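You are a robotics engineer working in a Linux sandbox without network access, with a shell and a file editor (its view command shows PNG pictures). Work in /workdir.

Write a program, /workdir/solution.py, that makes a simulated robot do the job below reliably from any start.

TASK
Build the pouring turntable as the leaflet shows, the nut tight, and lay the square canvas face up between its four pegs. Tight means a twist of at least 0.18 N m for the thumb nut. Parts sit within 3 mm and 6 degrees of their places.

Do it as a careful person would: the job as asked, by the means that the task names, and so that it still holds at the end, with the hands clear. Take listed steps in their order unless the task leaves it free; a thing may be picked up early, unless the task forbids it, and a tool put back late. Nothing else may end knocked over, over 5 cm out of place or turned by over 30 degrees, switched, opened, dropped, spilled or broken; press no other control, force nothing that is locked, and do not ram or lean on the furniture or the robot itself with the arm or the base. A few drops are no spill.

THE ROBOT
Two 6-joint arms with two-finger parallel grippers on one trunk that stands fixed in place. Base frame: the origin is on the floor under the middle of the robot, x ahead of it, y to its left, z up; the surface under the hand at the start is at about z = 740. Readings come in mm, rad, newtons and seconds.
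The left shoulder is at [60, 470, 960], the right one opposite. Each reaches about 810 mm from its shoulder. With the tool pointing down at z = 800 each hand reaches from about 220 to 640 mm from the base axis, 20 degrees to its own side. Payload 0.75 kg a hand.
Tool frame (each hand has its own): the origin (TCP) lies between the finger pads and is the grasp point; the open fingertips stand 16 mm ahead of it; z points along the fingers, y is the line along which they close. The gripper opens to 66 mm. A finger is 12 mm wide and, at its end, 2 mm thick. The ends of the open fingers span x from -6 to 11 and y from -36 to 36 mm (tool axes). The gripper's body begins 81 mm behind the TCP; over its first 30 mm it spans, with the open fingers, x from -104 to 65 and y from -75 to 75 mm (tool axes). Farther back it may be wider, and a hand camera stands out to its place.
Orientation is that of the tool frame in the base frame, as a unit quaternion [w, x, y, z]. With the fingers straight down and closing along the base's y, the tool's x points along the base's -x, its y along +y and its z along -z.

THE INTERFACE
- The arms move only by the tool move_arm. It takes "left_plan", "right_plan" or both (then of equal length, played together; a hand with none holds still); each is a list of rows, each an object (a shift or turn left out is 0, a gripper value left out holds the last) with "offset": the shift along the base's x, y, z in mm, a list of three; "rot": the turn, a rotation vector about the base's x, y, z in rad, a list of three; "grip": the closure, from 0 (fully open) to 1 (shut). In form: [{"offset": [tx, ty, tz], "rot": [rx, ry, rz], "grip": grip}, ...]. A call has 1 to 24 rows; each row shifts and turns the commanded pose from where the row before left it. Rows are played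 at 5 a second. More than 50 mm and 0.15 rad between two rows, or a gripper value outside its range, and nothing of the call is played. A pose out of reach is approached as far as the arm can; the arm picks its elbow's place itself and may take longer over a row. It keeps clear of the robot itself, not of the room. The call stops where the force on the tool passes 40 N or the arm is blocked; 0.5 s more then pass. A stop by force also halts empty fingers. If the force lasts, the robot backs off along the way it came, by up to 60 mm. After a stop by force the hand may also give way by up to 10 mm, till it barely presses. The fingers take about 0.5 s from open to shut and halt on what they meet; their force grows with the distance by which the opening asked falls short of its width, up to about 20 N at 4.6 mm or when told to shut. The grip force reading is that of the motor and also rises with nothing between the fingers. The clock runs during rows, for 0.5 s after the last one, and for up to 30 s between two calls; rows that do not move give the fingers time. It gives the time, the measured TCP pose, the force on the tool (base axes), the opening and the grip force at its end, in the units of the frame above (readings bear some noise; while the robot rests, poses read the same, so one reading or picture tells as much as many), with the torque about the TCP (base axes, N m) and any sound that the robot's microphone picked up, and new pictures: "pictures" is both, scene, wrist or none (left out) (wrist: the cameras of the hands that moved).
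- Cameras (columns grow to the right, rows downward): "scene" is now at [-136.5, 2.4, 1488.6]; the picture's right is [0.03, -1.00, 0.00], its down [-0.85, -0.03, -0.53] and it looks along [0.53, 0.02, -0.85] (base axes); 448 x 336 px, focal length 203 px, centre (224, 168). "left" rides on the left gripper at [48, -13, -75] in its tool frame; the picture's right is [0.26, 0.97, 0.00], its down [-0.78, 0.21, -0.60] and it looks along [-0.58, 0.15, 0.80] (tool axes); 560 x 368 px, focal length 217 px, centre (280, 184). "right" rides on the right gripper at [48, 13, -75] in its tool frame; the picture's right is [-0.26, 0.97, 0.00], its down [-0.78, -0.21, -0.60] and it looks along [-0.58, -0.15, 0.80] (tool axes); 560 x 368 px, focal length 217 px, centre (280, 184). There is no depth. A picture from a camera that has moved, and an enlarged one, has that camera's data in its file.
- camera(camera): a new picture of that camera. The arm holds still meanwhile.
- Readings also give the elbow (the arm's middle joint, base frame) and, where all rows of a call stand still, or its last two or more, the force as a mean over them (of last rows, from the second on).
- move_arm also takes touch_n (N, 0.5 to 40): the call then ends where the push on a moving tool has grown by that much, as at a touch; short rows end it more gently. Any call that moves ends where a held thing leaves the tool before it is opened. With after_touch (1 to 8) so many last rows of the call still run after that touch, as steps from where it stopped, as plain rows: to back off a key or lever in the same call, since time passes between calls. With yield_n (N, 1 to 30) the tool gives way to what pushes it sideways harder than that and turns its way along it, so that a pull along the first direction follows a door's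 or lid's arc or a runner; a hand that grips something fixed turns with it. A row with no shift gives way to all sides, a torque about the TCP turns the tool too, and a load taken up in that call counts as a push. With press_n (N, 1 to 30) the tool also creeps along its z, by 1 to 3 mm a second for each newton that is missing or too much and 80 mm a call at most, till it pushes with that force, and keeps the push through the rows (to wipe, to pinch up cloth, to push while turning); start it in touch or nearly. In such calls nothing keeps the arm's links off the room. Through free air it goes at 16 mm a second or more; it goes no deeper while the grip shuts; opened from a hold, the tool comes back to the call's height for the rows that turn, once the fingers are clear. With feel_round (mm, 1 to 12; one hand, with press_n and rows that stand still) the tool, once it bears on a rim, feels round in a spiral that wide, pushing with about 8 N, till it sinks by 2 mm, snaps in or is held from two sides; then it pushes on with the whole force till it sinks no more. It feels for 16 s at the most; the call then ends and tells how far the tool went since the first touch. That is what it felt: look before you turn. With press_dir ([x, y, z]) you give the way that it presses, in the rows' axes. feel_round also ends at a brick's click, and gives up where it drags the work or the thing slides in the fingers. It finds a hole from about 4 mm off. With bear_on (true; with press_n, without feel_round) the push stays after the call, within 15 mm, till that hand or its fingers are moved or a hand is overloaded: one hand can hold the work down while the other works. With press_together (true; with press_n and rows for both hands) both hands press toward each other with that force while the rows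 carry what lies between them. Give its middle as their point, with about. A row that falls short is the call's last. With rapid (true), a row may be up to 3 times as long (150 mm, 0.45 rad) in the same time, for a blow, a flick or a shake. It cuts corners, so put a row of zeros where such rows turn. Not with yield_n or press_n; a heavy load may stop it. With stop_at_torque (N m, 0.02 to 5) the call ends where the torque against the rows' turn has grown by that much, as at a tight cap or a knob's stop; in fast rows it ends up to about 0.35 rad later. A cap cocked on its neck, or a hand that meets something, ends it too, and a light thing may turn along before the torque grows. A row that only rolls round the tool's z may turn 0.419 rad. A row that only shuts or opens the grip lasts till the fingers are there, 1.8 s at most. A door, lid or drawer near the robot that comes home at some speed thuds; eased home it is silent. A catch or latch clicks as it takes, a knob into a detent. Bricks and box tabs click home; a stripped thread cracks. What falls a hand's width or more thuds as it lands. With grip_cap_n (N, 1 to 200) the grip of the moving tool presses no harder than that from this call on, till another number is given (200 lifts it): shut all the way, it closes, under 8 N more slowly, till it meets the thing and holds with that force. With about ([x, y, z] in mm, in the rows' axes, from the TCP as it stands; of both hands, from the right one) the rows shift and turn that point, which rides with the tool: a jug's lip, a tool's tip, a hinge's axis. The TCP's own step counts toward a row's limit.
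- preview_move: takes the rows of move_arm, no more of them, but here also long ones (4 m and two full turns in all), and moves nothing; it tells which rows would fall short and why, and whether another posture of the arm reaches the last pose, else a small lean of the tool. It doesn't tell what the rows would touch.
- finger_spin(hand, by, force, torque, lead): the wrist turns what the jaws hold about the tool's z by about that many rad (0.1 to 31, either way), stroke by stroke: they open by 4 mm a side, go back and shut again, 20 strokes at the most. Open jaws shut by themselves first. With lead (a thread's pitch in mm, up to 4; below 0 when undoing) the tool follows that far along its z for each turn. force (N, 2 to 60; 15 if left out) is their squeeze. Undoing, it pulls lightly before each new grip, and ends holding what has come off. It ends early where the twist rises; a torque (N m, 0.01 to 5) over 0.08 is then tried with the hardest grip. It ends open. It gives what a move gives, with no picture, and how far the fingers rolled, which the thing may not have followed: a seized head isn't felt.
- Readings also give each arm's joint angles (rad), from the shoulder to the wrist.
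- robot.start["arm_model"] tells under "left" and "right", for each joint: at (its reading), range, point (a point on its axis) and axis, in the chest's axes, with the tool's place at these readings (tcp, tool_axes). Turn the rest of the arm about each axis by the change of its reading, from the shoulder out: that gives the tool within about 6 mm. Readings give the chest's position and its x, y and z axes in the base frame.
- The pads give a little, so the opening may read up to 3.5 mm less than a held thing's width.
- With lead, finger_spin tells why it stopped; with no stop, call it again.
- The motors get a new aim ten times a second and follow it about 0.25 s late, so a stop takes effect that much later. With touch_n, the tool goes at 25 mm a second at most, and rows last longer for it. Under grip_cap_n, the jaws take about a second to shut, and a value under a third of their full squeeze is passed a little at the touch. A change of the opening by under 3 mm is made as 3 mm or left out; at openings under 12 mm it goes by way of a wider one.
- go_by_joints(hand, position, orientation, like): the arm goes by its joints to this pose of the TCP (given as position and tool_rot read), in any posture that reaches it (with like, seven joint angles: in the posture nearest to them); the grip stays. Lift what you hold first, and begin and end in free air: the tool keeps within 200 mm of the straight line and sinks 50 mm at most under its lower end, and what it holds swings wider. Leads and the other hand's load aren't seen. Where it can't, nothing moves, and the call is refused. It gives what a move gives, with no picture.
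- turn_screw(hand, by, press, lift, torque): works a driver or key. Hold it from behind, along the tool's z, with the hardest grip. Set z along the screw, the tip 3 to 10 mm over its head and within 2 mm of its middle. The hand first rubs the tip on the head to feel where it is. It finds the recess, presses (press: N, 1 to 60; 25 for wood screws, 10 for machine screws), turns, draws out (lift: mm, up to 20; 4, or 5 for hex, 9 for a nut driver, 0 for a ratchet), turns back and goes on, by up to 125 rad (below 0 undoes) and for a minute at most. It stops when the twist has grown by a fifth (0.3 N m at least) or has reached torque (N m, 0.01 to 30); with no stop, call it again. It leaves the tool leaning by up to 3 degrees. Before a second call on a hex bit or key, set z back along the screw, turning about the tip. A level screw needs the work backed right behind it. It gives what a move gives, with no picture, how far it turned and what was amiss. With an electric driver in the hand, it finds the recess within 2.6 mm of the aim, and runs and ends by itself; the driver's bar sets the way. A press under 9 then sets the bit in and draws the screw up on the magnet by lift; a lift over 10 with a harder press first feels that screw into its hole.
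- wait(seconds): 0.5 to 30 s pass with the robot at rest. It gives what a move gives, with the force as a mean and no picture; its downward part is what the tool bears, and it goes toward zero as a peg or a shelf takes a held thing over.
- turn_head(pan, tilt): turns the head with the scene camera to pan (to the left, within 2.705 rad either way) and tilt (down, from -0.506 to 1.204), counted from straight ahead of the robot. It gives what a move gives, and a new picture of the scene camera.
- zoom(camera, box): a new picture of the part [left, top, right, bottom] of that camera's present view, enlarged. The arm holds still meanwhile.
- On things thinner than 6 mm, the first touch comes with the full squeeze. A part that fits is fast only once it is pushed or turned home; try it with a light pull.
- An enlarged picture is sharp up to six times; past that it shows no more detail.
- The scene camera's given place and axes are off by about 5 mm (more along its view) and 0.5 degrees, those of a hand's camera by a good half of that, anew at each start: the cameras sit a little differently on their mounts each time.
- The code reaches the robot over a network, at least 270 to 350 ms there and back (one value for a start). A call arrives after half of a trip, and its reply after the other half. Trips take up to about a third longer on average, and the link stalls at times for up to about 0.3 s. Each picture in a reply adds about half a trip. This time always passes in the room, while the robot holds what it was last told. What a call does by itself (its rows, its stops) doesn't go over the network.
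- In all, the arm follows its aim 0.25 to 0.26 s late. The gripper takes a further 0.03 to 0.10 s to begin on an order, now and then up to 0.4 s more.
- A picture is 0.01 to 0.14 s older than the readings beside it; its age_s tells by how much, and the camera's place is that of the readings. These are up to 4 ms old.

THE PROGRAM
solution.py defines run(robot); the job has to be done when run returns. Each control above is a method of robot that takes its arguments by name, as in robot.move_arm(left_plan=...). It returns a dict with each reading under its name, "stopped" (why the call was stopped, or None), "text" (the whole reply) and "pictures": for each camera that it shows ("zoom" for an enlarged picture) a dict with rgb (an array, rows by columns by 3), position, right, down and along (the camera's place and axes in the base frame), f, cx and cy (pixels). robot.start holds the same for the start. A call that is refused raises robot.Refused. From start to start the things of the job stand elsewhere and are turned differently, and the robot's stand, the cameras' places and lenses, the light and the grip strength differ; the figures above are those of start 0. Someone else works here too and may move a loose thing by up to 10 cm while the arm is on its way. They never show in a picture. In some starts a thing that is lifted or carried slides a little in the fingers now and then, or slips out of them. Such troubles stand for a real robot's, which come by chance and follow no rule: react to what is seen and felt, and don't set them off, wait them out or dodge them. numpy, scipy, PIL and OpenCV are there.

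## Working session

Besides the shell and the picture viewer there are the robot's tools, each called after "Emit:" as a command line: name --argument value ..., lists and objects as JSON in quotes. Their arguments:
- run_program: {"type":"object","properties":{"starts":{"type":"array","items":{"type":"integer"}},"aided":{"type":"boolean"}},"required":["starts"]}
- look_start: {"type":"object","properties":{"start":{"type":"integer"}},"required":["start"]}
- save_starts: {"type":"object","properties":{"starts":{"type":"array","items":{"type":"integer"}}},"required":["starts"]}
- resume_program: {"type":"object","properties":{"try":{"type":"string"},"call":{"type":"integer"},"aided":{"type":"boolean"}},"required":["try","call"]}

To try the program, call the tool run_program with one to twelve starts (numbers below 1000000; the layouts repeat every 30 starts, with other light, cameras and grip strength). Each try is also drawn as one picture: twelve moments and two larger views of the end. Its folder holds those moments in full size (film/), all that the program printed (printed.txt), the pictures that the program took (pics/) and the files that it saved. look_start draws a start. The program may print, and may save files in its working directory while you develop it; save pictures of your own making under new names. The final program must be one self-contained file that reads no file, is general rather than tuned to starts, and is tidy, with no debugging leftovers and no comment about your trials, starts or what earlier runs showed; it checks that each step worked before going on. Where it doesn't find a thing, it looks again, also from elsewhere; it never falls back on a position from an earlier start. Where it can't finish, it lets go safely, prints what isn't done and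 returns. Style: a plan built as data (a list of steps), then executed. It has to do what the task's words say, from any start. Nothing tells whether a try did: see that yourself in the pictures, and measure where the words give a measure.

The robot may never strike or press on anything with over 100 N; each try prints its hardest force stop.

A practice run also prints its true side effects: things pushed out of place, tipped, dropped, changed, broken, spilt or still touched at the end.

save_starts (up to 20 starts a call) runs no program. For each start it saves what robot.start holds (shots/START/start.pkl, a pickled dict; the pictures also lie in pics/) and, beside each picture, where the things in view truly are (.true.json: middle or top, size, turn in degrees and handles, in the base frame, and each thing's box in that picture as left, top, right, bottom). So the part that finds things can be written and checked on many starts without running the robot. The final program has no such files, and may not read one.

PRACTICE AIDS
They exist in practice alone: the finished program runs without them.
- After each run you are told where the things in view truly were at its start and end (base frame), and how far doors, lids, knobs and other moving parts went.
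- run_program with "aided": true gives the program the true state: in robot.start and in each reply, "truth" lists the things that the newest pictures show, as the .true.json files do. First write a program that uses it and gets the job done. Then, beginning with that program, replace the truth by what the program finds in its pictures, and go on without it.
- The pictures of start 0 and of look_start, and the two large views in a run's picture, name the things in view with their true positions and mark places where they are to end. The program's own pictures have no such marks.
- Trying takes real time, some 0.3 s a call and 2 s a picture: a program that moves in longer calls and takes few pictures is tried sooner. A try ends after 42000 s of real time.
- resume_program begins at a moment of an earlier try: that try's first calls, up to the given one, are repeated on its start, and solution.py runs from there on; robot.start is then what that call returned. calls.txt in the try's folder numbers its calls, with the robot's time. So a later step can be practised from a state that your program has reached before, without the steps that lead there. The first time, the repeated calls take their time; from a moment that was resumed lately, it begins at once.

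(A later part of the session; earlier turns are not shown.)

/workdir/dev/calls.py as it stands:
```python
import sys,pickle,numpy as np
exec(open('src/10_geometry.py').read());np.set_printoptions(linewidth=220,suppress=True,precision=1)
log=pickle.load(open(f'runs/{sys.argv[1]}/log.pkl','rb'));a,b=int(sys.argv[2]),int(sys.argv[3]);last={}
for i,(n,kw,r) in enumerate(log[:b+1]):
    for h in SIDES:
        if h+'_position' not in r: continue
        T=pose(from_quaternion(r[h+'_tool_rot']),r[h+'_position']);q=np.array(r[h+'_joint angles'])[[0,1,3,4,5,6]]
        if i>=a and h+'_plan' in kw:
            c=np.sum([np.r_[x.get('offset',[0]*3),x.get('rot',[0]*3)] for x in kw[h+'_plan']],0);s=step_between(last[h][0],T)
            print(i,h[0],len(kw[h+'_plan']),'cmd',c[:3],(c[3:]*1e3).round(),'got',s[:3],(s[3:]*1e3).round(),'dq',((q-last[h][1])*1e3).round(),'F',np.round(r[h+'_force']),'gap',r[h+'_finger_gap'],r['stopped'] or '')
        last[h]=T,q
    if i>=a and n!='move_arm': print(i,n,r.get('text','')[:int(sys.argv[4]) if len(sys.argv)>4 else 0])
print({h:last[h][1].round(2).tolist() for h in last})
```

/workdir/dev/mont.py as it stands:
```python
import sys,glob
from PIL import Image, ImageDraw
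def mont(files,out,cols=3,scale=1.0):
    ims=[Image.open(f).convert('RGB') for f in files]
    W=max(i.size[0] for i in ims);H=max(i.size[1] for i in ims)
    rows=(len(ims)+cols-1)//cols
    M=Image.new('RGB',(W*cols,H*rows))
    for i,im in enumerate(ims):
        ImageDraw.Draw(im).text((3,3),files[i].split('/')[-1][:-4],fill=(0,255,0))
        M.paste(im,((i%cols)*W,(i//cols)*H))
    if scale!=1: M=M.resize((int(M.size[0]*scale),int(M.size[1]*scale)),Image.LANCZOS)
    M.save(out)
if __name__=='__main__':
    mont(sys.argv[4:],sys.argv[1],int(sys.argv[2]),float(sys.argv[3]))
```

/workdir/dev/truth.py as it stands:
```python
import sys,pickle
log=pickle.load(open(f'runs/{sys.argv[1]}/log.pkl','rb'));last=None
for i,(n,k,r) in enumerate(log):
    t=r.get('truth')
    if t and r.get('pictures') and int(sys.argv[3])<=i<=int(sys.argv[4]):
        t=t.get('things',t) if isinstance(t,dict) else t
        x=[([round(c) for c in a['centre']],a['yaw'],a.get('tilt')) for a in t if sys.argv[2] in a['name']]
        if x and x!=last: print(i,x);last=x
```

Emit:
run_program --starts '[14,15,16,17,18,19,20,21,22,23,24,25]' --aided true

```text
start 14: the program ran to its end; ended at 869 s after 540 calls; force stops 1, the hardest at 40 N; side effects: none; picture: runs/094_start14/film.png
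truly, at the start (base frame, mm): spindle foot middle [441.0, 53.0, 771.0], turned 162.0 degrees; thrust bearing middle [280.0, 253.0, 745.0], turned 10.0 degrees; turntable hub middle [219.0, 163.0, 765.0], turned 147.0 degrees; blue cross arm middle [280.0, -178.0, 747.0], turned -90.0 degrees; steel washer middle [468.0, -180.0, 757.0], turned -96.0 degrees; canvas peg middle [334.0, -122.0, 763.0], turned -87.0 degrees; canvas peg middle [337.0, -177.0, 763.0], turned -87.0 degrees; canvas peg middle [340.0, -232.0, 763.0], turned -87.0 degrees; canvas peg middle [308.0, -385.0, 759.0], turned -66.0 degrees; square blank canvas middle [433.0, 268.0, 788.0], turned -109.0 degrees; thumb nut middle [440.0, -233.0, 753.0], turned 63.0 degrees; peg block middle [339.0, -205.0, 748.0], turned -87.0 degrees; washer board middle [465.0, -209.0, 748.0], turned -96.0 degrees; leaflet middle [667.0, 172.0, 873.0], turned -85.0 degrees
truly, at the end (base frame, mm): spindle foot middle [296.0, 21.0, 771.0], turned 166.0 degrees; turntable hub middle [296.0, 21.0, 806.0], turned 70.0 degrees; blue cross arm middle [296.0, 22.0, 816.0], turned -64.0 degrees; pink cross arm middle [296.0, 22.0, 816.0], turned -154.0 degrees; steel washer middle [296.0, 22.0, 824.0], turned -51.0 degrees; canvas peg middle [334.0, -122.0, 763.0], turned -87.0 degrees; canvas peg middle [337.0, -177.0, 763.0], turned -87.0 degrees; canvas peg middle [340.0, -232.0, 763.0], turned -87.0 degrees; canvas peg middle [308.0, -385.0, 759.0], turned -66.0 degrees; square blank canvas middle [433.0, 268.0, 788.0], turned -109.0 degrees; thumb nut middle [296.0, 21.0, 837.0], turned 82.0 degrees; peg block middle [339.0, -205.0, 748.0], turned -87.0 degrees; canvas stand block middle [433.0, 268.0,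 760.0], turned -109.0 degrees; washer board middle [474.0, -210.0, 748.0], turned -109.0 degrees; leaflet middle [667.0, 172.0, 873.0], turned -85.0 degrees
Trying to put the thrust bearing on the spindle: the left hand was stopped: the held thing left the tool.
Trying to put the hub on the spindle: the left hand was stopped: the held thing left the tool.
Trying to put the hub on the spindle: the left hand was stopped: stopped in row 9 (left hand): the force on the tool passed its limit at 40 N (the readings are from after the stop) (hand on the other arm); the commanded pose is now the measured one.
Trying to put the blue arm on the stud: the right hand was stopped: the held thing left the tool.
Trying to put the pink arm across it: the right hand was stopped: the held thing left the tool.
Trying to put the washer on the stud: the right hand was stopped: the held thing left the tool.
Trying to set the thumb nut on the stud: the right hand was stopped: the held thing left the tool.
The turntable is built and the canvas lies on it.
cpu 96

start 15: the program ran to its end; ended at 425 s after 143 calls; force stops 0; side effects: none; picture: runs/094_start15/film.png
truly, at the start (base frame, mm): spindle foot middle [392.0, 30.0, 771.0], turned -101.0 degrees; thrust bearing middle [432.0, 395.0, 745.0], turned -156.0 degrees; turntable hub middle [526.0, 137.0, 765.0], turned -149.0 degrees; blue cross arm middle [370.0, -182.0, 747.0], turned -95.0 degrees; pink cross arm middle [296.0, -232.0, 747.0], turned -98.0 degrees; steel washer middle [567.0, -57.0, 757.0], turned -60.0 degrees; canvas peg middle [431.0, -91.0, 763.0], turned -87.0 degrees; canvas peg middle [434.0, -146.0, 763.0], turned -87.0 degrees; canvas peg middle [437.0, -201.0, 763.0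], turned -87.0 degrees; canvas peg middle [497.0, -254.0, 759.0], turned -46.0 degrees; square blank canvas middle [471.0, 299.0, 788.0], turned -72.0 degrees; peg block middle [436.0, -173.0, 748.0], turned -87.0 degrees; washer board middle [582.0, -83.0, 748.0], turned -60.0 degrees; canvas stand block middle [471.0, 299.0, 760.0], turned -72.0 degrees
truly, at the end (base frame, mm): spindle foot middle [392.0, 30.0, 771.0], turned -101.0 degrees; turntable hub middle [526.0, 137.0, 765.0], turned -149.0 degrees; blue cross arm middle [370.0, -182.0, 747.0], turned -95.0 degrees; pink cross arm middle [296.0, -232.0, 747.0], turned -98.0 degrees; steel washer middle [567.0, -57.0, 757.0], turned -60.0 degrees; canvas peg middle [431.0, -91.0, 763.0], turned -87.0 degrees; canvas peg middle [434.0, -146.0, 763.0], turned -87.0 degrees; canvas peg middle [437.0, -201.0, 763.0], turned -87.0 degrees; canvas peg middle [497.0, -254.0, 759.0], turned -46.0 degrees; square blank canvas middle [471.0, 299.0, 788.0], turned -72.0 degrees; thumb nut middle [580.0, -124.0, 753.0], turned -136.0 degrees; canvas stand block middle [471.0, 299.0, 760.0], turned -72.0 degrees; peg block middle [436.0, -173.0, 748.0], turned -87.0 degrees
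Trying to put the thrust bearing on the spindle: the left hand was stopped: the held thing left the tool.
Trying to put the thrust bearing on the spindle: the bearing cannot be brought to its place.
Trying to put the thrust bearing on the spindle: the bearing is not where it should be.
Trying to put the thrust bearing on the spindle: the bearing cannot be brought to its place.
Trying to put the thrust bearing on the spindle: the bearing cannot be looked at.
Trying to put the thrust bearing on the spindle: the bearing cannot be brought to its place.
Trying to put the thrust bearing on the spindle: the bearing cannot be brought to its place.
Trying to put the thrust bearing on the spindle: the bearing cannot be looked at.
Not done: put the thrust bearing on the spindle; put the hub on the spindle; slide the foot within reach of both hands; put the blue arm on the stud; put the pink arm across it; put the washer on the stud; set the thumb nut on the stud
cpu 268

start 16: the program ran to its end; ended at 713 s after 451 calls; force stops 0; side effects: none; picture: runs/094_start16/film.png
truly, at the start (base frame, mm): spindle foot middle [438.0, 41.0, 771.0], turned 113.0 degrees; thrust bearing middle [310.0, 199.0, 745.0], turned -71.0 degrees; turntable hub middle [263.0, 110.0, 765.0], turned 96.0 degrees; blue cross arm middle [301.0, -158.0, 747.0], turned -89.0 degrees; pink cross arm middle [234.0, -163.0, 747.0], turned -89.0 degrees; canvas peg middle [358.0, -104.0, 763.0], turned -87.0 degrees; canvas peg middle [361.0, -159.0, 763.0], turned -87.0 degrees; canvas peg middle [364.0, -214.0, 763.0], turned -87.0 degrees; canvas peg middle [237.0, -364.0, 759.0], turned 98.0 degrees; square blank canvas middle [439.0, 270.0, 788.0], turned -102.0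 degrees; thumb nut middle [509.0, -191.0, 753.0], turned -84.0 degrees; peg block middle [362.0, -186.0, 748.0], turned -87.0 degrees; washer board middle [507.0, -166.0, 748.0], turned -84.0 degrees; canvas stand block middle [439.0, 270.0, 760.0], turned -102.0 degrees
truly, at the end (base frame, mm): spindle foot middle [297.0, 41.0, 771.0], turned 110.0 degrees; turntable hub middle [297.0, 42.0, 806.0], turned 132.0 degrees; blue cross arm middle [298.0, 41.0, 816.0], turned 27.0 degrees; pink cross arm middle [298.0, 41.0, 816.0], turned -63.0 degrees; steel washer middle [298.0, 42.0, 824.0], turned -55.0 degrees; canvas peg middle [358.0, -104.0, 763.0], turned -87.0 degrees; canvas peg middle [361.0, -159.0, 763.0], turned -87.0 degrees; canvas peg middle [364.0, -214.0, 763.0], turned -87.0 degrees; canvas peg middle [237.0, -364.0, 759.0], turned 98.0 degrees; square blank canvas middle [439.0, 270.0, 788.0], turned -102.0 degrees; thumb nut middle [297.0, 42.0, 837.0], turned -53.0 degrees; peg block middle [362.0, -186.0, 748.0], turned -87.0 degrees; canvas stand block middle [439.0, 270.0, 760.0], turned -102.0 degrees; washer board middle [505.0, -164.0, 748.0], turned -84.0 degrees; leaflet middle [678.0, 57.0, 873.0], turned -96.0 degrees
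Trying to put the thrust bearing on the spindle: the left hand was stopped: the held thing left the tool.
Trying to put the hub on the spindle: the left hand was stopped: the held thing left the tool.
Trying to put the blue arm on the stud: the right hand was stopped: the held thing left the tool.
Trying to put the pink arm across it: the right hand was stopped: the held thing left the tool.
Trying to put the washer on the stud: the right hand was stopped: the held thing left the tool.
Trying to set the thumb nut on the stud: the right hand was stopped: the held thing left the tool.
The turntable is built and the canvas lies on it.
cpu 78

start 17: the program ran to its end; ended at 918 s after 526 calls; force stops 0; side effects: none; picture: runs/094_start17/film.png
truly, at the start (base frame, mm): spindle foot middle [327.0, -8.0, 771.0], turned -99.0 degrees; thrust bearing middle [338.0, 291.0, 745.0], turned 157.0 degrees; turntable hub middle [483.0, -50.0, 765.0], turned -133.0 degrees; blue cross arm middle [282.0, -248.0, 747.0], turned -92.0 degrees; pink cross arm middle [222.0, -259.0, 747.0], turned -95.0 degrees; steel washer middle [474.0, -142.0, 757.0], turned -110.0 degrees; canvas peg middle [350.0, -175.0, 763.0], turned -92.0 degrees; canvas peg middle [348.0, -230.0, 763.0], turned -92.0 degrees; canvas peg middle [346.0, -285.0, 763.0], turned -92.0 degrees; canvas peg middle [433.0, -396.0, 759.0], turned 1.0 degrees; square blank canvas middle [467.0, 231.0, 788.0], turned -83.0 degrees; thumb nut middle [455.0, -194.0, 753.0], turned -110.0 degrees; peg block middle [347.0, -258.0, 748.0], turned -92.0 degrees; washer board middle [464.0, -170.0, 748.0], turned -110.0 degrees; canvas stand block middle [467.0, 231.0, 760.0], turned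 -83.0 degrees
truly, at the end (base frame, mm): spindle foot middle [327.0, -8.0, 771.0], turned -99.0 degrees; thrust bearing middle [327.0, -8.0, 775.0], turned 159.0 degrees; turntable hub middle [327.0, -8.0, 806.0], turned -124.0 degrees; blue cross arm middle [327.0, -9.0, 816.0], turned 116.0 degrees; pink cross arm middle [326.0, -9.0, 816.0], turned 26.0 degrees; steel washer middle [327.0, -9.0, 824.0], turned -95.0 degrees; canvas peg middle [350.0, -175.0, 763.0], turned -92.0 degrees; canvas peg middle [348.0, -230.0, 763.0], turned -92.0 degrees; canvas peg middle [346.0, -285.0, 763.0], turned -92.0 degrees; canvas peg middle [433.0, -396.0, 759.0], turned 1.0 degrees; square blank canvas middle [467.0, 231.0, 788.0], turned -83.0 degrees; thumb nut middle [327.0, -8.0, 837.0], turned -84.0 degrees; washer board middle [464.0, -174.0, 748.0], turned -113.0 degrees; peg block middle [347.0, -258.0, 748.0], turned -92.0 degrees; canvas stand block middle [467.0, 231.0, 760.0], turned -83.0 degrees; leaflet middle [733.0, -47.0, 873.0], turned -84.0 degrees
Trying to put the thrust bearing on the spindle: the left hand was stopped: the held thing left the tool.
Trying to put the hub on the spindle: the right hand was stopped: the held thing left the tool.
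Trying to put the blue arm on the stud: the right hand was stopped: the held thing left the tool.
Trying to put the blue arm on the stud: the right hand was stopped: stopped in row 1 (right hand): the held thing left the tool; the commanded pose is now the measured one.
Trying to put the pink arm across it: the right hand was stopped: stopped in row 4 (right hand): the held thing left the tool; the commanded pose is now the measured one.
Trying to put the pink arm across it: the right hand was stopped: the held thing left the tool.
Trying to put the washer on the stud: the right hand was stopped: the held thing left the tool.
Trying to set the thumb nut on the stud: the right hand was stopped: the held thing left the tool.
The turntable is built and the canvas lies on it.
cpu 167

start 18: the program ran to its end; ended at 743 s after 426 calls; force stops 0; side effects: none; picture: runs/094_start18/film.png
truly, at the start (base frame, mm): spindle foot middle [371.0, 11.0, 771.0], turned -172.0 degrees; thrust bearing middle [501.0, 161.0, 745.0], turned -133.0 degrees; turntable hub middle [244.0, 105.0, 765.0], turned -113.0 degrees; blue cross arm middle [281.0, -245.0, 747.0], turned -86.0 degrees; pink cross arm middle [205.0, -166.0, 747.0], turned -85.0 degrees; steel washer middle [484.0, -154.0, 757.0], turned -67.0 degrees; canvas peg middle [349.0, -137.0, 763.0], turned -85.0 degrees; canvas peg middle [354.0, -192.0, 763.0], turned -85.0 degrees; canvas peg middle [359.0, -247.0, 763.0], turned -85.0 degrees; canvas peg middle [415.0, -392.0, 759.0], turned -105.0 degrees; square blank canvas middle [320.0, 269.0, 788.0], turned -91.0 degrees; thumb nut middle [505.0, -205.0, 753.0], turned -67.0 degrees; peg block middle [356.0, -219.0, 748.0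], turned -85.0 degrees; washer board middle [496.0, -182.0, 748.0], turned -67.0 degrees; canvas stand block middle [320.0, 269.0, 760.0], turned -91.0 degrees; leaflet middle [692.0, 134.0, 873.0], turned -87.0 degrees
truly, at the end (base frame, mm): spindle foot middle [372.0, 11.0, 771.0], turned -172.0 degrees; turntable hub middle [371.0, 12.0, 806.0], turned 152.0 degrees; blue cross arm middle [371.0, 12.0, 816.0], turned 24.0 degrees; pink cross arm middle [371.0, 12.0, 816.0], turned -66.0 degrees; steel washer middle [371.0, 12.0, 824.0], turned -55.0 degrees; canvas peg middle [349.0, -137.0, 763.0], turned -85.0 degrees; canvas peg middle [354.0, -192.0, 763.0], turned -85.0 degrees; canvas peg middle [359.0, -247.0, 763.0], turned -85.0 degrees; canvas peg middle [415.0, -392.0, 759.0], turned -105.0 degrees; square blank canvas middle [320.0, 269.0, 788.0], turned -91.0 degrees; thumb nut middle [371.0, 12.0, 837.0], turned -40.0 degrees; washer board middle [497.0, -184.0, 748.0], turned -67.0 degrees; peg block middle [356.0, -219.0, 748.0], turned -85.0 degrees; canvas stand block middle [320.0, 269.0, 760.0], turned -91.0 degrees; leaflet middle [692.0, 134.0, 873.0], turned -87.0 degrees
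Trying to put the thrust bearing on the spindle: the left hand was stopped: the held thing left the tool.
Trying to put the hub on the spindle: the left hand was stopped: the held thing left the tool.
Trying to put the blue arm on the stud: the right hand was stopped: the held thing left the tool.
Trying to put the pink arm across it: the right hand was stopped: the held thing left the tool.
Trying to put the washer on the stud: the right hand was stopped: the held thing left the tool.
Trying to set the thumb nut on the stud: the right hand was stopped: the held thing left the tool.
The turntable is built and the canvas lies on it.
cpu 81

start 19: the program ran to its end; ended at 842 s after 484 calls; force stops 0; side effects: none; picture: runs/094_start19/film.png
truly, at the start (base frame, mm): spindle foot middle [501.0, 25.0, 771.0], turned 91.0 degrees; thrust bearing middle [372.0, -14.0, 745.0], turned 75.0 degrees; turntable hub middle [252.0, 189.0, 765.0], turned -109.0 degrees; blue cross arm middle [328.0, -197.0, 747.0], turned -90.0 degrees; pink cross arm middle [272.0, -233.0, 747.0], turned -88.0 degrees; canvas peg middle [403.0, -206.0, 763.0], turned -94.0 degrees; canvas peg middle [400.0, -261.0, 763.0], turned -94.0 degrees; canvas peg middle [396.0, -315.0, 763.0], turned -94.0 degrees; canvas peg middle [393.0, -370.0, 763.0], turned -94.0 degrees; square blank canvas middle [502.0, 241.0, 788.0], turned -115.0 degrees; thumb nut middle [497.0, -233.0, 753.0], turned -77.0 degrees; peg block middle [398.0, -288.0, 748.0], turned -94.0 degrees; washer board middle [514.0, -191.0, 748.0], turned -100.0 degrees; canvas stand block middle [502.0, 241.0, 760.0], turned -115.0 degrees; leaflet middle [757.0, 111.0, 873.0], turned -79.0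 degrees
truly, at the end (base frame, mm): spindle foot middle [367.0, 5.0, 771.0], turned 91.0 degrees; turntable hub middle [366.0, 5.0, 806.0], turned -169.0 degrees; blue cross arm middle [366.0, 5.0, 816.0], turned 27.0 degrees; pink cross arm middle [366.0, 5.0, 816.0], turned 117.0 degrees; steel washer middle [366.0, 5.0, 824.0], turned -55.0 degrees; canvas peg middle [403.0, -206.0, 763.0], turned -94.0 degrees; canvas peg middle [400.0, -261.0, 763.0], turned -94.0 degrees; canvas peg middle [396.0, -315.0, 763.0], turned -94.0 degrees; canvas peg middle [393.0, -370.0, 763.0], turned -94.0 degrees; square blank canvas middle [502.0, 241.0, 788.0], turned -115.0 degrees; thumb nut middle [366.0, 5.0, 837.0], turned -53.0 degrees; washer board middle [512.0, -191.0, 748.0], turned -98.0 degrees; canvas stand block middle [502.0, 241.0, 760.0], turned -115.0 degrees; peg block middle [398.0, -288.0, 748.0], turned -94.0 degrees; leaflet middle [757.0, 111.0, 873.0], turned -79.0 degrees
Trying to put the thrust bearing on the spindle: the left hand was stopped: the held thing left the tool.
Trying to put the hub on the spindle: the left hand was stopped: the held thing left the tool.
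Trying to put the blue arm on the stud: the right hand was stopped: the held thing left the tool.
Trying to put the pink arm across it: the right hand was stopped: the held thing left the tool.
Trying to put the pink arm across it: the right hand was stopped: stopped in row 5 (right hand): the held thing left the tool; the commanded pose is now the measured one.
Trying to put the pink arm across it: the pink arm is not where it should be.
Trying to put the washer on the stud: the right hand was stopped: the held thing left the tool.
Trying to set the thumb nut on the stud: the right hand was stopped: the held thing left the tool.
The turntable is built and the canvas lies on it.
cpu 105

start 20: the program ran to its end; ended at 410 s after 164 calls; force stops 0; side effects: none; picture: runs/094_start20/film.png
truly, at the start (base frame, mm): spindle foot middle [426.0, 43.0, 771.0], turned 96.0 degrees; thrust bearing middle [316.0, 211.0, 745.0], turned -129.0 degrees; turntable hub middle [577.0, 56.0, 765.0], turned -91.0 degrees; blue cross arm middle [477.0, -347.0, 747.0], turned -175.0 degrees; pink cross arm middle [323.0, -181.0, 747.0], turned -97.0 degrees; canvas peg middle [407.0, -80.0, 763.0], turned -87.0 degrees; canvas peg middle [411.0, -135.0, 763.0], turned -87.0 degrees; canvas peg middle [414.0, -190.0, 763.0], turned -87.0 degrees; canvas peg middle [417.0, -245.0, 763.0], turned -87.0 degrees; square blank canvas middle [508.0, 270.0, 788.0], turned -117.0 degrees; thumb nut middle [560.0, -191.0, 751.0], turned 17.0 degrees; peg block middle [412.0, -162.0, 748.0], turned -87.0 degrees; washer board middle [586.0, -158.0, 748.0], turned -76.0 degrees
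truly, at the end (base frame, mm): spindle foot middle [426.0, 43.0, 771.0], turned 96.0 degrees; thrust bearing middle [390.0, 151.0, 756.0], turned -88.0 degrees; turntable hub middle [577.0, 56.0, 765.0], turned -91.0 degrees; blue cross arm middle [477.0, -347.0, 747.0], turned -175.0 degrees; pink cross arm middle [323.0, -181.0, 747.0], turned -97.0 degrees; steel washer middle [579.0, -129.0, 757.0], turned -76.0 degrees; canvas peg middle [407.0, -80.0, 763.0], turned -87.0 degrees; canvas peg middle [411.0, -135.0, 763.0], turned -87.0 degrees; canvas peg middle [414.0, -190.0, 763.0], turned -87.0 degrees; canvas peg middle [417.0, -245.0, 763.0], turned -87.0 degrees; square blank canvas middle [508.0, 270.0, 788.0], turned -117.0 degrees; thumb nut middle [560.0, -191.0, 751.0], turned 17.0 degrees; peg block middle [412.0, -162.0, 748.0], turned -87.0 degrees
Trying to put the thrust bearing on the spindle: the left hand was stopped: the held thing left the tool.
Trying to put the thrust bearing on the spindle: the bearing is not where it should be.
Trying to put the thrust bearing on the spindle: the bearing is not where it should be.
Trying to put the thrust bearing on the spindle: the bearing is not where it should be.
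Trying to put the thrust bearing on the spindle: the bearing is not where it should be.
Trying to put the thrust bearing on the spindle: the bearing is not where it should be.
Trying to put the thrust bearing on the spindle: the bearing is not where it should be.
Trying to put the thrust bearing on the spindle: the bearing is not where it should be.
Not done: put the thrust bearing on the spindle; put the hub on the spindle; slide the foot within reach of both hands; put the blue arm on the stud; put the pink arm across it; put the washer on the stud; set the thumb nut on the stud
cpu 116

start 21: the program ran to its end; ended at 902 s after 548 calls; force stops 0; side effects: none; picture: runs/094_start21/film.png
truly, at the start (base frame, mm): spindle foot middle [524.0, 15.0, 771.0], turned 161.0 degrees; thrust bearing middle [340.0, 268.0, 745.0], turned 180.0 degrees; turntable hub middle [322.0, 142.0, 765.0], turned 73.0 degrees; blue cross arm middle [399.0, -148.0, 747.0], turned 92.0 degrees; pink cross arm middle [332.0, -302.0, 747.0], turned -91.0 degrees; steel washer middle [569.0, -165.0, 757.0], turned -73.0 degrees; canvas peg middle [459.0, -137.0, 763.0], turned -89.0 degrees; canvas peg middle [461.0, -192.0, 763.0], turned -89.0 degrees; canvas peg middle [462.0, -247.0, 763.0], turned -89.0 degrees; canvas peg middle [390.0, -336.0, 759.0], turned -73.0 degrees; square blank canvas middle [555.0, 254.0, 788.0], turned -101.0 degrees; thumb nut middle [594.0, -214.0, 753.0], turned -148.0 degrees; peg block middle [461.0, -219.0, 748.0], turned -89.0 degrees; canvas stand block middle [555.0, 254.0, 760.0], turned -101.0 degrees; washer board middle [578.0, -194.0, 748.0], turned -73.0 degrees
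truly, at the end (base frame, mm): spindle foot middle [326.0, 36.0, 771.0], turned 160.0 degrees; turntable hub middle [326.0, 36.0, 806.0], turned 178.0 degrees; blue cross arm middle [325.0, 35.0, 816.0], turned -154.0 degrees; pink cross arm middle [325.0, 35.0, 816.0], turned 117.0 degrees; steel washer middle [326.0, 35.0, 824.0], turned -174.0 degrees; canvas peg middle [459.0, -137.0, 763.0], turned -89.0 degrees; canvas peg middle [461.0, -192.0, 763.0], turned -89.0 degrees; square blank canvas middle [555.0, 254.0, 788.0], turned -101.0 degrees; thumb nut middle [326.0, 36.0, 837.0], turned 125.0 degrees; peg block middle [461.0, -219.0, 748.0], turned -89.0 degrees; canvas stand block middle [555.0, 254.0, 760.0], turned -101.0 degrees; washer board middle [580.0, -193.0, 748.0], turned -74.0 degrees
Trying to put the thrust bearing on the spindle: the left hand was stopped: the held thing left the tool.
Trying to put the hub on the spindle: the left hand was stopped: the held thing left the tool.
Trying to put the blue arm on the stud: the right hand was stopped: the held thing left the tool.
Trying to put the pink arm across it: the right hand was stopped: the held thing left the tool.
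Trying to put the washer on the stud: the right hand was stopped: the held thing left the tool.
Trying to put the washer on the stud: the washer is not between the fingers.
Trying to put the washer on the stud: the right hand does not get to the washer.
Trying to set the thumb nut on the stud: the right hand was stopped: the held thing left the tool.
The turntable is built and the canvas lies on it.
cpu 84

start 22: the program ran to its end; ended at 844 s after 527 calls; force stops 0; side effects: none; picture: runs/094_start22/film.png
truly, at the start (base frame, mm): spindle foot middle [383.0, 101.0, 771.0], turned -19.0 degrees; turntable hub middle [228.0, 263.0, 765.0], turned -86.0 degrees; blue cross arm middle [276.0, -190.0, 747.0], turned -94.0 degrees; pink cross arm middle [203.0, -190.0, 747.0], turned -89.0 degrees; canvas peg middle [338.0, -110.0, 763.0], turned -81.0 degrees; canvas peg middle [346.0, -164.0, 763.0], turned -81.0 degrees; canvas peg middle [354.0, -218.0, 763.0], turned -81.0 degrees; canvas peg middle [310.0, -343.0, 759.0], turned 98.0 degrees; square blank canvas middle [374.0, 328.0, 788.0], turned -84.0 degrees; peg block middle [350.0, -191.0, 748.0], turned -81.0 degrees; washer board middle [502.0, -175.0, 748.0], turned -93.0 degrees; canvas stand block middle [374.0, 328.0, 760.0], turned -84.0 degrees; leaflet middle [666.0, -25.0, 873.0], turned -88.0 degrees
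truly, at the end (base frame, mm): spindle foot middle [296.0, 42.0, 771.0], turned -25.0 degrees; turntable hub middle [297.0, 42.0, 806.0], turned -29.0 degrees; blue cross arm middle [297.0, 42.0, 816.0], turned 25.0 degrees; pink cross arm middle [297.0, 42.0, 816.0], turned 116.0 degrees; steel washer middle [297.0, 42.0, 824.0], turned -53.0 degrees; canvas peg middle [338.0, -110.0, 763.0], turned -81.0 degrees; canvas peg middle [346.0, -164.0, 763.0], turned -81.0 degrees; canvas peg middle [354.0, -218.0, 763.0], turned -81.0 degrees; canvas peg middle [310.0, -343.0, 759.0], turned 98.0 degrees; square blank canvas middle [374.0, 330.0, 788.0], turned -85.0 degrees; thumb nut middle [297.0, 42.0, 837.0], turned -44.0 degrees; canvas stand block middle [374.0, 328.0, 760.0], turned -84.0 degrees; peg block middle [350.0, -191.0, 748.0], turned -81.0 degrees; washer board middle [502.0, -169.0, 748.0], turned -92.0 degrees; leaflet middle [666.0, -25.0, 873.0], turned -88.0 degrees
Trying to put the thrust bearing on the spindle: the left hand was stopped: the held thing left the tool.
Trying to put the hub on the spindle: the left hand was stopped: the held thing left the tool.
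Trying to put the blue arm on the stud: the blue arm is not where it should be.
Trying to put the blue arm on the stud: the right hand was stopped: the held thing left the tool.
Trying to put the pink arm across it: the right hand was stopped: the held thing left the tool.
Trying to put the pink arm across it: the right hand was stopped: stopped in row 5 (right hand): the held thing left the tool; the commanded pose is now the measured one.
Trying to put the washer on the stud: the right hand was stopped: the held thing left the tool.
Trying to set the thumb nut on the stud: the right hand was stopped: the held thing left the tool.
The turntable is built and the canvas lies on it.
cpu 111

start 23: the program ran to its end; ended at 1166 s after 639 calls; force stops 0; side effects: none; picture: runs/094_start23/film.png
truly, at the start (base frame, mm): spindle foot middle [452.0, 27.0, 771.0], turned -171.0 degrees; turntable hub middle [591.0, 167.0, 765.0], turned -40.0 degrees; blue cross arm middle [371.0, -200.0, 747.0], turned -90.0 degrees; pink cross arm middle [294.0, -154.0, 747.0], turned -95.0 degrees; steel washer middle [589.0, -166.0, 757.0], turned -102.0 degrees; canvas peg middle [433.0, -127.0, 763.0], turned -87.0 degrees; canvas peg middle [436.0, -182.0, 763.0], turned -87.0 degrees; canvas peg middle [439.0, -237.0, 763.0], turned -87.0 degrees; canvas peg middle [473.0, -380.0, 759.0], turned -57.0 degrees; square blank canvas middle [445.0, 304.0, 788.0], turned -88.0 degrees; thumb nut middle [560.0, -210.0, 753.0], turned -42.0 degrees; peg block middle [438.0, -209.0, 748.0], turned -87.0 degrees; canvas stand block middle [445.0, 304.0, 760.0], turned -88.0 degrees; washer board middle [583.0, -195.0, 748.0], turned -102.0 degrees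; leaflet middle [767.0, 104.0, 873.0], turned -86.0 degrees
truly, at the end (base frame, mm): spindle foot middle [321.0, 32.0, 771.0], turned -170.0 degrees; turntable hub middle [321.0, 33.0, 806.0], turned -104.0 degrees; blue cross arm middle [320.0, 32.0, 816.0], turned 27.0 degrees; pink cross arm middle [320.0, 33.0, 816.0], turned -63.0 degrees; steel washer middle [321.0, 33.0, 824.0], turned -51.0 degrees; canvas peg middle [433.0, -127.0, 763.0], turned -87.0 degrees; canvas peg middle [436.0, -182.0, 763.0], turned -87.0 degrees; canvas peg middle [439.0, -237.0, 763.0], turned -87.0 degrees; canvas peg middle [473.0, -380.0, 759.0], turned -57.0 degrees; square blank canvas middle [443.0, 305.0, 788.0], turned -86.0 degrees; thumb nut middle [321.0, 33.0, 837.0], turned -9.0 degrees; canvas stand block middle [445.0, 304.0, 760.0], turned -88.0 degrees; peg block middle [438.0, -209.0, 748.0], turned -87.0 degrees; washer board middle [583.0, -196.0, 748.0], turned -102.0 degrees; leaflet middle [767.0, 104.0, 873.0], turned -86.0 degrees
Trying to put the thrust bearing on the spindle: the left hand was stopped: the held thing left the tool.
Trying to put the hub on the spindle: the left hand was stopped: the held thing left the tool.
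Trying to put the hub on the spindle: the hub cannot be brought to its place.
Trying to put the hub on the spindle: the hub does not go into its place.
Trying to put the blue arm on the stud: the right hand was stopped: the held thing left the tool.
Trying to put the pink arm across it: the right hand was stopped: the held thing left the tool.
Trying to put the washer on the stud: the right hand was stopped: the held thing left the tool.
Trying to set the thumb nut on the stud: the right hand was stopped: the held thing left the tool.
The turntable is built and the canvas lies on it.
cpu 151

start 24: the program ran to its end; ended at 878 s after 519 calls; force stops 0; side effects: none; picture: runs/094_start24/film.png
truly, at the start (base frame, mm): spindle foot middle [451.0, 28.0, 771.0], turned 83.0 degrees; thrust bearing middle [503.0, 203.0, 745.0], turned -45.0 degrees; turntable hub middle [403.0, 162.0, 765.0], turned -61.0 degrees; blue cross arm middle [388.0, -266.0, 747.0], turned 95.0 degrees; pink cross arm middle [308.0, -211.0, 747.0], turned -87.0 degrees; canvas peg middle [456.0, -130.0, 763.0], turned -90.0 degrees; canvas peg middle [457.0, -185.0, 763.0], turned -90.0 degrees; canvas peg middle [457.0, -240.0, 763.0], turned -90.0 degrees; canvas peg middle [457.0, -295.0, 763.0], turned -90.0 degrees; square blank canvas middle [483.0, 330.0, 788.0], turned -98.0 degrees; thumb nut middle [569.0, -149.0, 753.0], turned -78.0 degrees; peg block middle [457.0, -212.0, 748.0], turned -90.0 degrees; washer board middle [564.0, -125.0, 748.0], turned -78.0 degrees; canvas stand block middle [483.0, 330.0, 760.0], turned -98.0 degrees
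truly, at the end (base frame, mm): spindle foot middle [361.0, 2.0, 771.0], turned 80.0 degrees; turntable hub middle [361.0, 2.0, 806.0], turned 83.0 degrees; blue cross arm middle [360.0, 1.0, 816.0], turned -152.0 degrees; pink cross arm middle [360.0, 1.0, 816.0], turned 119.0 degrees; steel washer middle [360.0, 1.0, 824.0], turned 137.0 degrees; canvas peg middle [456.0, -130.0, 763.0], turned -90.0 degrees; canvas peg middle [457.0, -185.0, 763.0], turned -90.0 degrees; canvas peg middle [457.0, -240.0, 763.0], turned -90.0 degrees; canvas peg middle [457.0, -295.0, 763.0], turned -90.0 degrees; square blank canvas middle [483.0, 330.0, 788.0], turned -98.0 degrees; thumb nut middle [361.0, 2.0, 837.0], turned 85.0 degrees; peg block middle [457.0, -212.0, 748.0], turned -90.0 degrees; washer board middle [571.0, -123.0, 748.0], turned -79.0 degrees; canvas stand block middle [483.0, 330.0, 760.0], turned -98.0 degrees; leaflet middle [780.0, -22.0, 873.0], turned -102.0 degrees
Trying to put the thrust bearing on the spindle: the left hand was stopped: the held thing left the tool.
Trying to put the hub on the spindle: the left hand was stopped: the held thing left the tool.
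Trying to put the blue arm on the stud: the right hand was stopped: the held thing left the tool.
Trying to put the pink arm across it: the right hand was stopped: the held thing left the tool.
Trying to put the washer on the stud: the right hand was stopped: the held thing left the tool.
Trying to put the washer on the stud: the washer is not between the fingers.
Trying to set the thumb nut on the stud: the right hand was stopped: the held thing left the tool.
The turntable is built and the canvas lies on it.
cpu 95

start 25: the program ran to its end; ended at 1273 s after 636 calls; force stops 0; side effects: none; picture: runs/094_start25/film.png
truly, at the start (base frame, mm): spindle foot middle [424.0, 84.0, 771.0], turned -96.0 degrees; thrust bearing middle [389.0, 331.0, 745.0], turned -4.0 degrees; turntable hub middle [558.0, 108.0, 765.0], turned -137.0 degrees; blue cross arm middle [393.0, -167.0, 747.0], turned -87.0 degrees; pink cross arm middle [319.0, -224.0, 747.0], turned -79.0 degrees; steel washer middle [590.0, -100.0, 757.0], turned -125.0 degrees; canvas peg middle [467.0, -122.0, 763.0], turned -94.0 degrees; canvas peg middle [463.0, -177.0, 763.0], turned -94.0 degrees; canvas peg middle [458.0, -232.0, 763.0], turned -94.0 degrees; canvas peg middle [338.0, -368.0, 759.0], turned 146.0 degrees; square blank canvas middle [533.0, 281.0, 788.0], turned -87.0 degrees; thumb nut middle [558.0, -145.0, 753.0], turned -125.0 degrees; peg block middle [461.0, -205.0, 748.0], turned -94.0 degrees; canvas stand block middle [533.0, 281.0, 760.0], turned -87.0 degrees; washer board middle [573.0, -124.0, 748.0], turned -125.0 degrees
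truly, at the end (base frame, mm): spindle foot middle [323.0, 8.0, 771.0], turned -99.0 degrees; turntable hub middle [323.0, 9.0, 806.0], turned -148.0 degrees; blue cross arm middle [323.0, 9.0, 816.0], turned 116.0 degrees; pink cross arm middle [323.0, 9.0, 816.0], turned 26.0 degrees; steel washer middle [323.0, 8.0, 824.0], turned -18.0 degrees; canvas peg middle [467.0, -122.0, 763.0], turned -94.0 degrees; canvas peg middle [463.0, -177.0, 763.0], turned -94.0 degrees; canvas peg middle [458.0, -232.0, 763.0], turned -94.0 degrees; canvas peg middle [338.0, -368.0, 759.0], turned 146.0 degrees; square blank canvas middle [533.0, 281.0, 788.0], turned -87.0 degrees; thumb nut middle [323.0, 9.0, 837.0], turned 7.0 degrees; peg block middle [461.0, -205.0, 748.0], turned -94.0 degrees; washer board middle [578.0, -129.0, 748.0], turned -110.0 degrees; canvas stand block middle [533.0, 281.0, 760.0], turned -87.0 degrees
Trying to put the thrust bearing on the spindle: the left hand was stopped: the held thing left the tool.
Trying to put the hub on the spindle: the left hand was stopped: the held thing left the tool.
Trying to put the blue arm on the stud: the right hand was stopped: the held thing left the tool.
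Trying to put the pink arm across it: the right hand was stopped: the held thing left the tool.
Trying to put the pink arm across it: the pink arm is not where it should be.
Trying to put the pink arm across it: the pink arm is not where it should be.
Trying to put the pink arm across it: the pink arm is not where it should be.
Trying to put the pink arm across it: the pink arm is not where it should be.
Trying to put the washer on the stud: the right hand was stopped: the held thing left the tool.
Trying to set the thumb nut on the stud: the right hand was stopped: the held thing left the tool.
The turntable is built and the canvas lies on it.
cpu 309
```

```bash
cd /workdir && f(){ grep -v slid $1 | grep -v "^  File\|^     *[~^]\|^    [a-zA-Z]\|Traceback"; }; for s in 15 20; do echo "### $s"; f runs/094_start$s/log.txt | sed -n '/INJECT/,$p' | grep -v "scene:" | head -24 | cut -c1-200; python3 dev/truth.py 094_start$s bearing 30 170 | tail -4; done; echo "### 14";  f runs/094_start14/log.txt | grep -B14 -A3 -m1 "other arm" | cut -c1-200
```

```text
### 15
INJECT bearing 15 [462. 177. 862.]
!! TROUBLE the left hand was stopped: the held thing left the tool
== recover
  discover leaflet None 
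  merit 0.45 tilt 0
  discover bearing [699. 224. 740.] (231.3,36.9,-10.5) (0, 0):0.45 (15, 0):0.05! (57, 0):0.23!
== put the thrust bearing on the spindle bearing
#55 pic17 left: 
  merit 0.47 tilt 57
  discover bearing [710. 199. 756.]  (0, 0):0.37 (0, 1):0.32 (0, 2):0.47
!! TROUBLE the bearing cannot be brought to its place
== recover
  discover leaflet None 
== put the thrust bearing on the spindle bearing
#67 pic23 left: 
  merit 0.65 tilt 57
  discover bearing [700. 285. 756.]  (0, 0):0.26! (0, 1):0.26 (0, 2):0.65
move bearing left 2.9 lean 0.6
#72 pic25 left: *bearing! 0.30/0.6
#73 pic26 left: *bearing! 0.21/0.9
  merit 0.4 tilt 57
  discover bearing [699. 211. 755.]  (0, 0):0.39 (0, 1):0.40 (0, 2):0.28
!! TROUBLE the bearing is not where it should be
== recover
32 [([432, 395, 745], -156.0, 0)]
49 [([468, 187, 756], -156.0, 90)]
### 20
INJECT bearing 18 [388. 105. 848.]
!! TROUBLE the left hand was stopped: the held thing left the tool
== recover
  discover bearing None  (15, 0):0.04! (57, 0):0.33
  lead bearing [387. 103. 800.]
#51 pic17 left: foot 0.59/1.1(1.7,-1.2,0.3)
  discover bearing None  (0, 0):0.29! (0, 1):0.22! (0, 2):0.09 (15, 0):0.02! (15, 1):0.00! (57, 0):0.20!
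  lead bearing [423. 226. 797.]
#54 pic19 left: foot 0.67/1.3(1.8,-1.2,0.3)
  merit 0.81 tilt 29
  discover bearing [482. 338. 806.] (93.7,190.2,54.2) (0, 0):0.14! (15, 0):0.04! (57, 0):0.22! (57, 1):0.81
== put the thrust bearing on the spindle bearing
move bearing left 0.66 lean 0.3
#59 pic21 left: *bearing! 0.18/2.4(93.4,190.3,54.2)
#60 pic22 left: *bearing! 0.09/2.2(93.2,190.4,54.2)
  discover bearing None  (0, 0):0.15! (57, 0):0.17! (57, 1):0.10! (57, 2):0.02!
!! TROUBLE the bearing is not where it should be
== recover
  discover bearing None  (15, 0):0.08! (57, 0):0.33
  lead bearing [481. 338. 800.]
#71 pic27 left: canvas 0.82/4.0
  discover bearing None  (57, 0):0.25! (57, 1):0.08! (57, 2):0.02!
  lead bearing [519. 180. 797.]
#75 pic29 left: 
30 [([316, 211, 745], -129.0, 0)]
45 [([390, 151, 756], -88.0, 90)]
### 14
  discover hub [321. 124. 762.] (3.8,3.3,-0.5) (0, 0):0.35! (0, 2):0.60 (0, 3):0.53
== put the hub on the spindle hub
#120 pic34 left: foot 0.63/1.2(3.2,2.7,0.2)
  merit 0.49 tilt 90
  discover hub [321. 124. 761.] (3.4,2.8,-0.5) (0, 0):0.26! (0, 2):0.49 (0, 3):0.22 (0, 4):0.05!
move hub left 0.38 lean 1.79
#124 pic36 left: foot 0.48/0.9(3.5,3.2,0.2), *hub 0.61/1.2(3.1,3.1,-0.7)
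#128 pic37 left: foot 0.44/0.4(3.4,3.2,0.2), *hub 0.61/1.1(3.0,3.1,-0.7)
   left [-0.65  0.16 -0.01]
#134 pic38 left: foot 0.50/0.3(3.4,3.2,0.2), *hub 0.62/0.8(2.9,3.4,-1.5)
pass [420.  90. 910.] [-0.97  0.66  2.12  2.69  1.5   0.17] 2.92
#140 pic39 right: foot 0.64/1.0(3.2,2.5,0.3), *hub 0.69/2.1(2.0,2.9,-0.1)
#146 pic40 right: foot 0.64/0.3(3.2,2.5,0.2), *hub 0.65/2.1(1.7,1.9,0.2)
   left [-0.14  0.    0.34]
#154 STOPPED stopped in row 9 (left hand): the force on the tool passed its limit at 40 N (the readings are from after the stop) (hand on the other arm); the commanded pose is now the measured one
!! TROUBLE the left hand was stopped: stopped in row 9 (left hand): the force on the tool passed its limit at 40 N (the readings are from after the stop) (hand on the other arm); the commanded pose is
== recover
   lower 1 | 23.0 e0.2 F2 | 19.6 e1.1 F2 | 16.2 e0.0 F2 | 13.3 e0.3 F2 | 10.9 e0.5 F2 | 8.7 e0.4 F2 | 4.7 e1.8 F2 | 1.3 e1.7 F3 | 1.0 e0.6 F1
```

```bash
cd /workdir && python3 dev/mont.py /tmp/m.png 2 1.0 runs/094_start20/ov017.jpg runs/094_start20/ov018.jpg runs/094_start20/ov020.jpg runs/094_start15/ov018.jpg 2>&1 | tail -1; python3 dev/calls.py 094_start14 149 156 | cut -c1-260; sed -n '/class Hand/,$p' src/60_hand.py | sed -n '1,200p' | grep -n "def \|gap" | head -50
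```

```text
FileNotFoundError: [Errno 2] No such file or directory: 'runs/094_start20/ov018.jpg'
149 r 1 cmd [0.7 0.7 0.7] [ 4. -4. -0.] got [1.  0.8 0. ] [ 7. -8. -4.] dq [  0.   0.   3.  -5. -12.   7.] F [3. 3. 3.] gap 62.7 
150 r 2 cmd [0 0 0] [0. 0. 0.] got [-0.4  0.  -0.7] [-1.  2. -0.] dq [0. 0. 0. 0. 1. 1.] F [-3. -8.  0.] gap 46.2 
151 l 1 cmd [ 0.7 -0.3  1.9] [-5. -2.  1.] got [-0.3 -0.3 -0.4] [-1.  0. -2.] dq [ 0.  0.  0.  0. -2.  0.] F [-1.  2. -2.] gap 43.5 
152 l 2 cmd [0 0 0] [0. 0. 0.] got [-0.3 -0.2  0.9] [-1. -4. -3.] dq [ 0.  0. -1. -3.  4.  0.] F [-1.  1.  1.] gap 63.6 
153 l 6 cmd [-40.   22.   -5.7] [-5. -1. -4.] got [-36.5  21.1  -7.4] [10. -5.  4.] dq [ 63. -12. 134.  61. 117.  29.] F [ 3. -4. -6.] gap 63.6 
154 l 24 cmd [-27.6 380.   44.3] [-1636.   234.  2059.] got [-4.3 11.3 60.5] [-40. 116.  97.] dq [  61. -281.   59.  196. -234.  -87.] F [-1.  2.  3.] gap 63.6 stopped in row 9 (left hand): the force on the tool passed its limit at 40 N (the readings are from 
155 l 1 cmd [0.1 0.5 0.7] [-2.  1.  1.] got [-0.3 -0.4  0.1] [-0. -2. -3.] dq [ 0.  0.  0. -2.  0.  0.] F [ 0.  1. -0.] gap 66.0 
156 r 1 cmd [1.1 0.3 5.3] [10. -6.  0.] got [0.2 0.4 0.1] [ 5. -3.  1.] dq [ 0.  0.  0.  0. -3.  0.] F [4. 7. 1.] gap 46.2 
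{'left': [1.09, 0.38, 2.32, -2.44, 1.39, -0.24], 'right': [1.04, 0.71, 0.94, -0.15, 0.8, -2.79]}
6:    def __init__(self, world, robot, arm, tool):
11:    def note(self, given):
22:    def __init__(self, world, robot, side):
29:        self.gripper = Thing(world, "gripper", gripper_shape(self.arm.gap), self.tool)
34:    def true_pose(self, q):
37:    def joints_for(self, T):
45:    def joints_toward(self, T, most=190):
54:    def bearing_of(self, T):
59:    def reach_to(self, T):
62:    def mishaps_near(self, T):
66:    def cloud(self, gap, load=None):
68:        points = np.vstack([finger_points(gap), self.body])
75:    def set_gap(self, gap):
76:        self.squeezing = gap == 0
77:        if abs(gap - self.arm.gap) > 1:
78:            self.arm.play([{"grip": float(np.clip(1 - gap / self.OPEN, 0, 1))}, {}])
79:            self.gripper.shape = gripper_shape(self.arm.gap)
81:    def follow(self, path, speed=35.0, gap=None, **options):
83:        if gap is not None:
84:            self.set_gap(gap)
89:    def go(self, goal, speed=12.0, **options):
98:    def rise(self, height, way=UP):
101:    def withdraw(self):
108:    def nudge(self, move, turn=(0, 0, 0), speed=8.0):
116:    def trim(self, move, sink=0.0):
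125:    def roll(self, angle, **options):
131:    def touch_down(self):
135:    def feel_in(self):
140:    def push(self, goal, force):
151:    def haul(self, goal):
163:    def hover(self, goal, within=2.5):
171:    def settle(self, goal, within=0.8):
```

```bash
cd /workdir && ls runs/094_start20/ov0[12]*.jpg | tr '\n' ' '; sed -n '22,110p' src/60_hand.py; python3 dev/mont.py /tmp/m.png 2 0.9 runs/094_start20/ov017.jpg runs/094_start20/ov019.jpg runs/094_start20/ov021.jpg runs/094_start14/ov040.jpg
```

```text
runs/094_start20/ov010.jpg runs/094_start20/ov011.jpg runs/094_start20/ov012.jpg runs/094_start20/ov016.jpg runs/094_start20/ov017.jpg runs/094_start20/ov019.jpg runs/094_start20/ov021.jpg runs/094_start20/ov022.jpg runs/094_start20/ov026.jpg runs/094_start20/ov027.jpg runs/094_start20/ov029.jpg         corner = np.clip((low + high - extent) / 2, 0, size - extent - 1e-3)
        return np.r_[corner, corner + extent]

    def shoot(self, part=None):
        if part is None:
            reply = self.robot.camera(camera=self.name)
        else:
            reply = self.robot.zoom(camera=self.name, box=part.tolist())
        return self.view_of(next(iter(reply["pictures"].values())))

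    def view_of(self, picture):
        self.note(camera_pose(picture))
        view = View(picture, self)
        if self.world.balance(view):
            self.gains = view.gains
        view.gains = self.gains
        return view

    def note(self, given):
        """Takes over the pose that the robot gives with a picture."""
        self.parent.local = given


class HandCamera(Camera):
    """It is placed by the arm's own readings, which are steadier than the pose given with a picture."""

    SLACK = [0] * 6

    def __init__(self, world, robot, arm, tool):
        self.arm, self.last = arm, arm.q
        mount = inverse(arm.kinematics.tool(arm.q)) @ camera_pose(robot.start["pictures"][arm.side])
        super().__init__(world, robot, arm.side, tool, mount, [3, 3, 3, 0.007, 0.007, 0.007])

    def note(self, given):
        self.world.fade(self.parent, Hand.PLAY, math.exp(-0.03 - np.linalg.norm(self.arm.q - self.last) / 3))
        self.last = self.arm.q


class Hand:
    """An arm with its gripper and camera, handled by the poses that it truly takes."""

    PLAY = [1, 1, 1, 0.003, 0.003, 0.003]    # what the arm's calibration leaves unexplained
    OPEN = 66.0

    def __init__(self, world, robot, side):
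        self.world, self.side, self.sign = world, side, 1 if side == "left" else -1
        self.arm = Arm(robot, side)
        self.kinematics = self.arm.kinematics
        self.flange = Flange(world, self.arm)
        self.tool = Frame(world, self.flange, np.eye(4), self.PLAY)
        self.camera = HandCamera(world, robot, self.arm, self.tool)
        self.gripper = Thing(world, "gripper", gripper_shape(self.arm.gap), self.tool)
        self.body, self.squeezing = body_points(side), False
        self.held = self.hold = None
        self.mishaps = []       # the poses in which something went wrong

    def true_pose(self, q):
        return pose(t=self.flange.local[:3]) @ self.kinematics.tool(q + self.flange.local[3:]) @ self.tool.local

    def joints_for(self, T):
        """The joint readings at which the tool truly has this pose; None if it cannot."""
        q = self.kinematics.solve(pose(t=-self.flange.local[:3]) @ T @ inverse(self.tool.local))
        if q is None:
            return None
        q = q - self.flange.local[3:]
        return q if self.kinematics.margin(q) > 0.02 else None

    def joints_toward(self, T, most=190):
        """As joints_for, but drawn in toward the shoulder as far as is needed, up to most."""
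        inward = -turn_z(self.bearing_of(T))[:3, 0]
        for pull in range(0, most + 1, 10):
            q = self.joints_for(pose(t=pull * inward) @ T)
            if q is not None:
                return q
        return None

    def bearing_of(self, T):
        """The direction from the shoulder to a pose, seen from above."""
        x, y = T[:2, 3] - self.kinematics.shoulder[:2]
        return math.atan2(y, x)

    def reach_to(self, T):
        return apart(T, self.kinematics.shoulder)

    def mishaps_near(self, T):
        steps = (step_between(T, other) for other in self.mishaps)
        return sum(np.linalg.norm(step[:3]) < 50 and np.linalg.norm(step[3:]) < 0.4 for step in steps)

    def cloud(self, gap, load=None):
```

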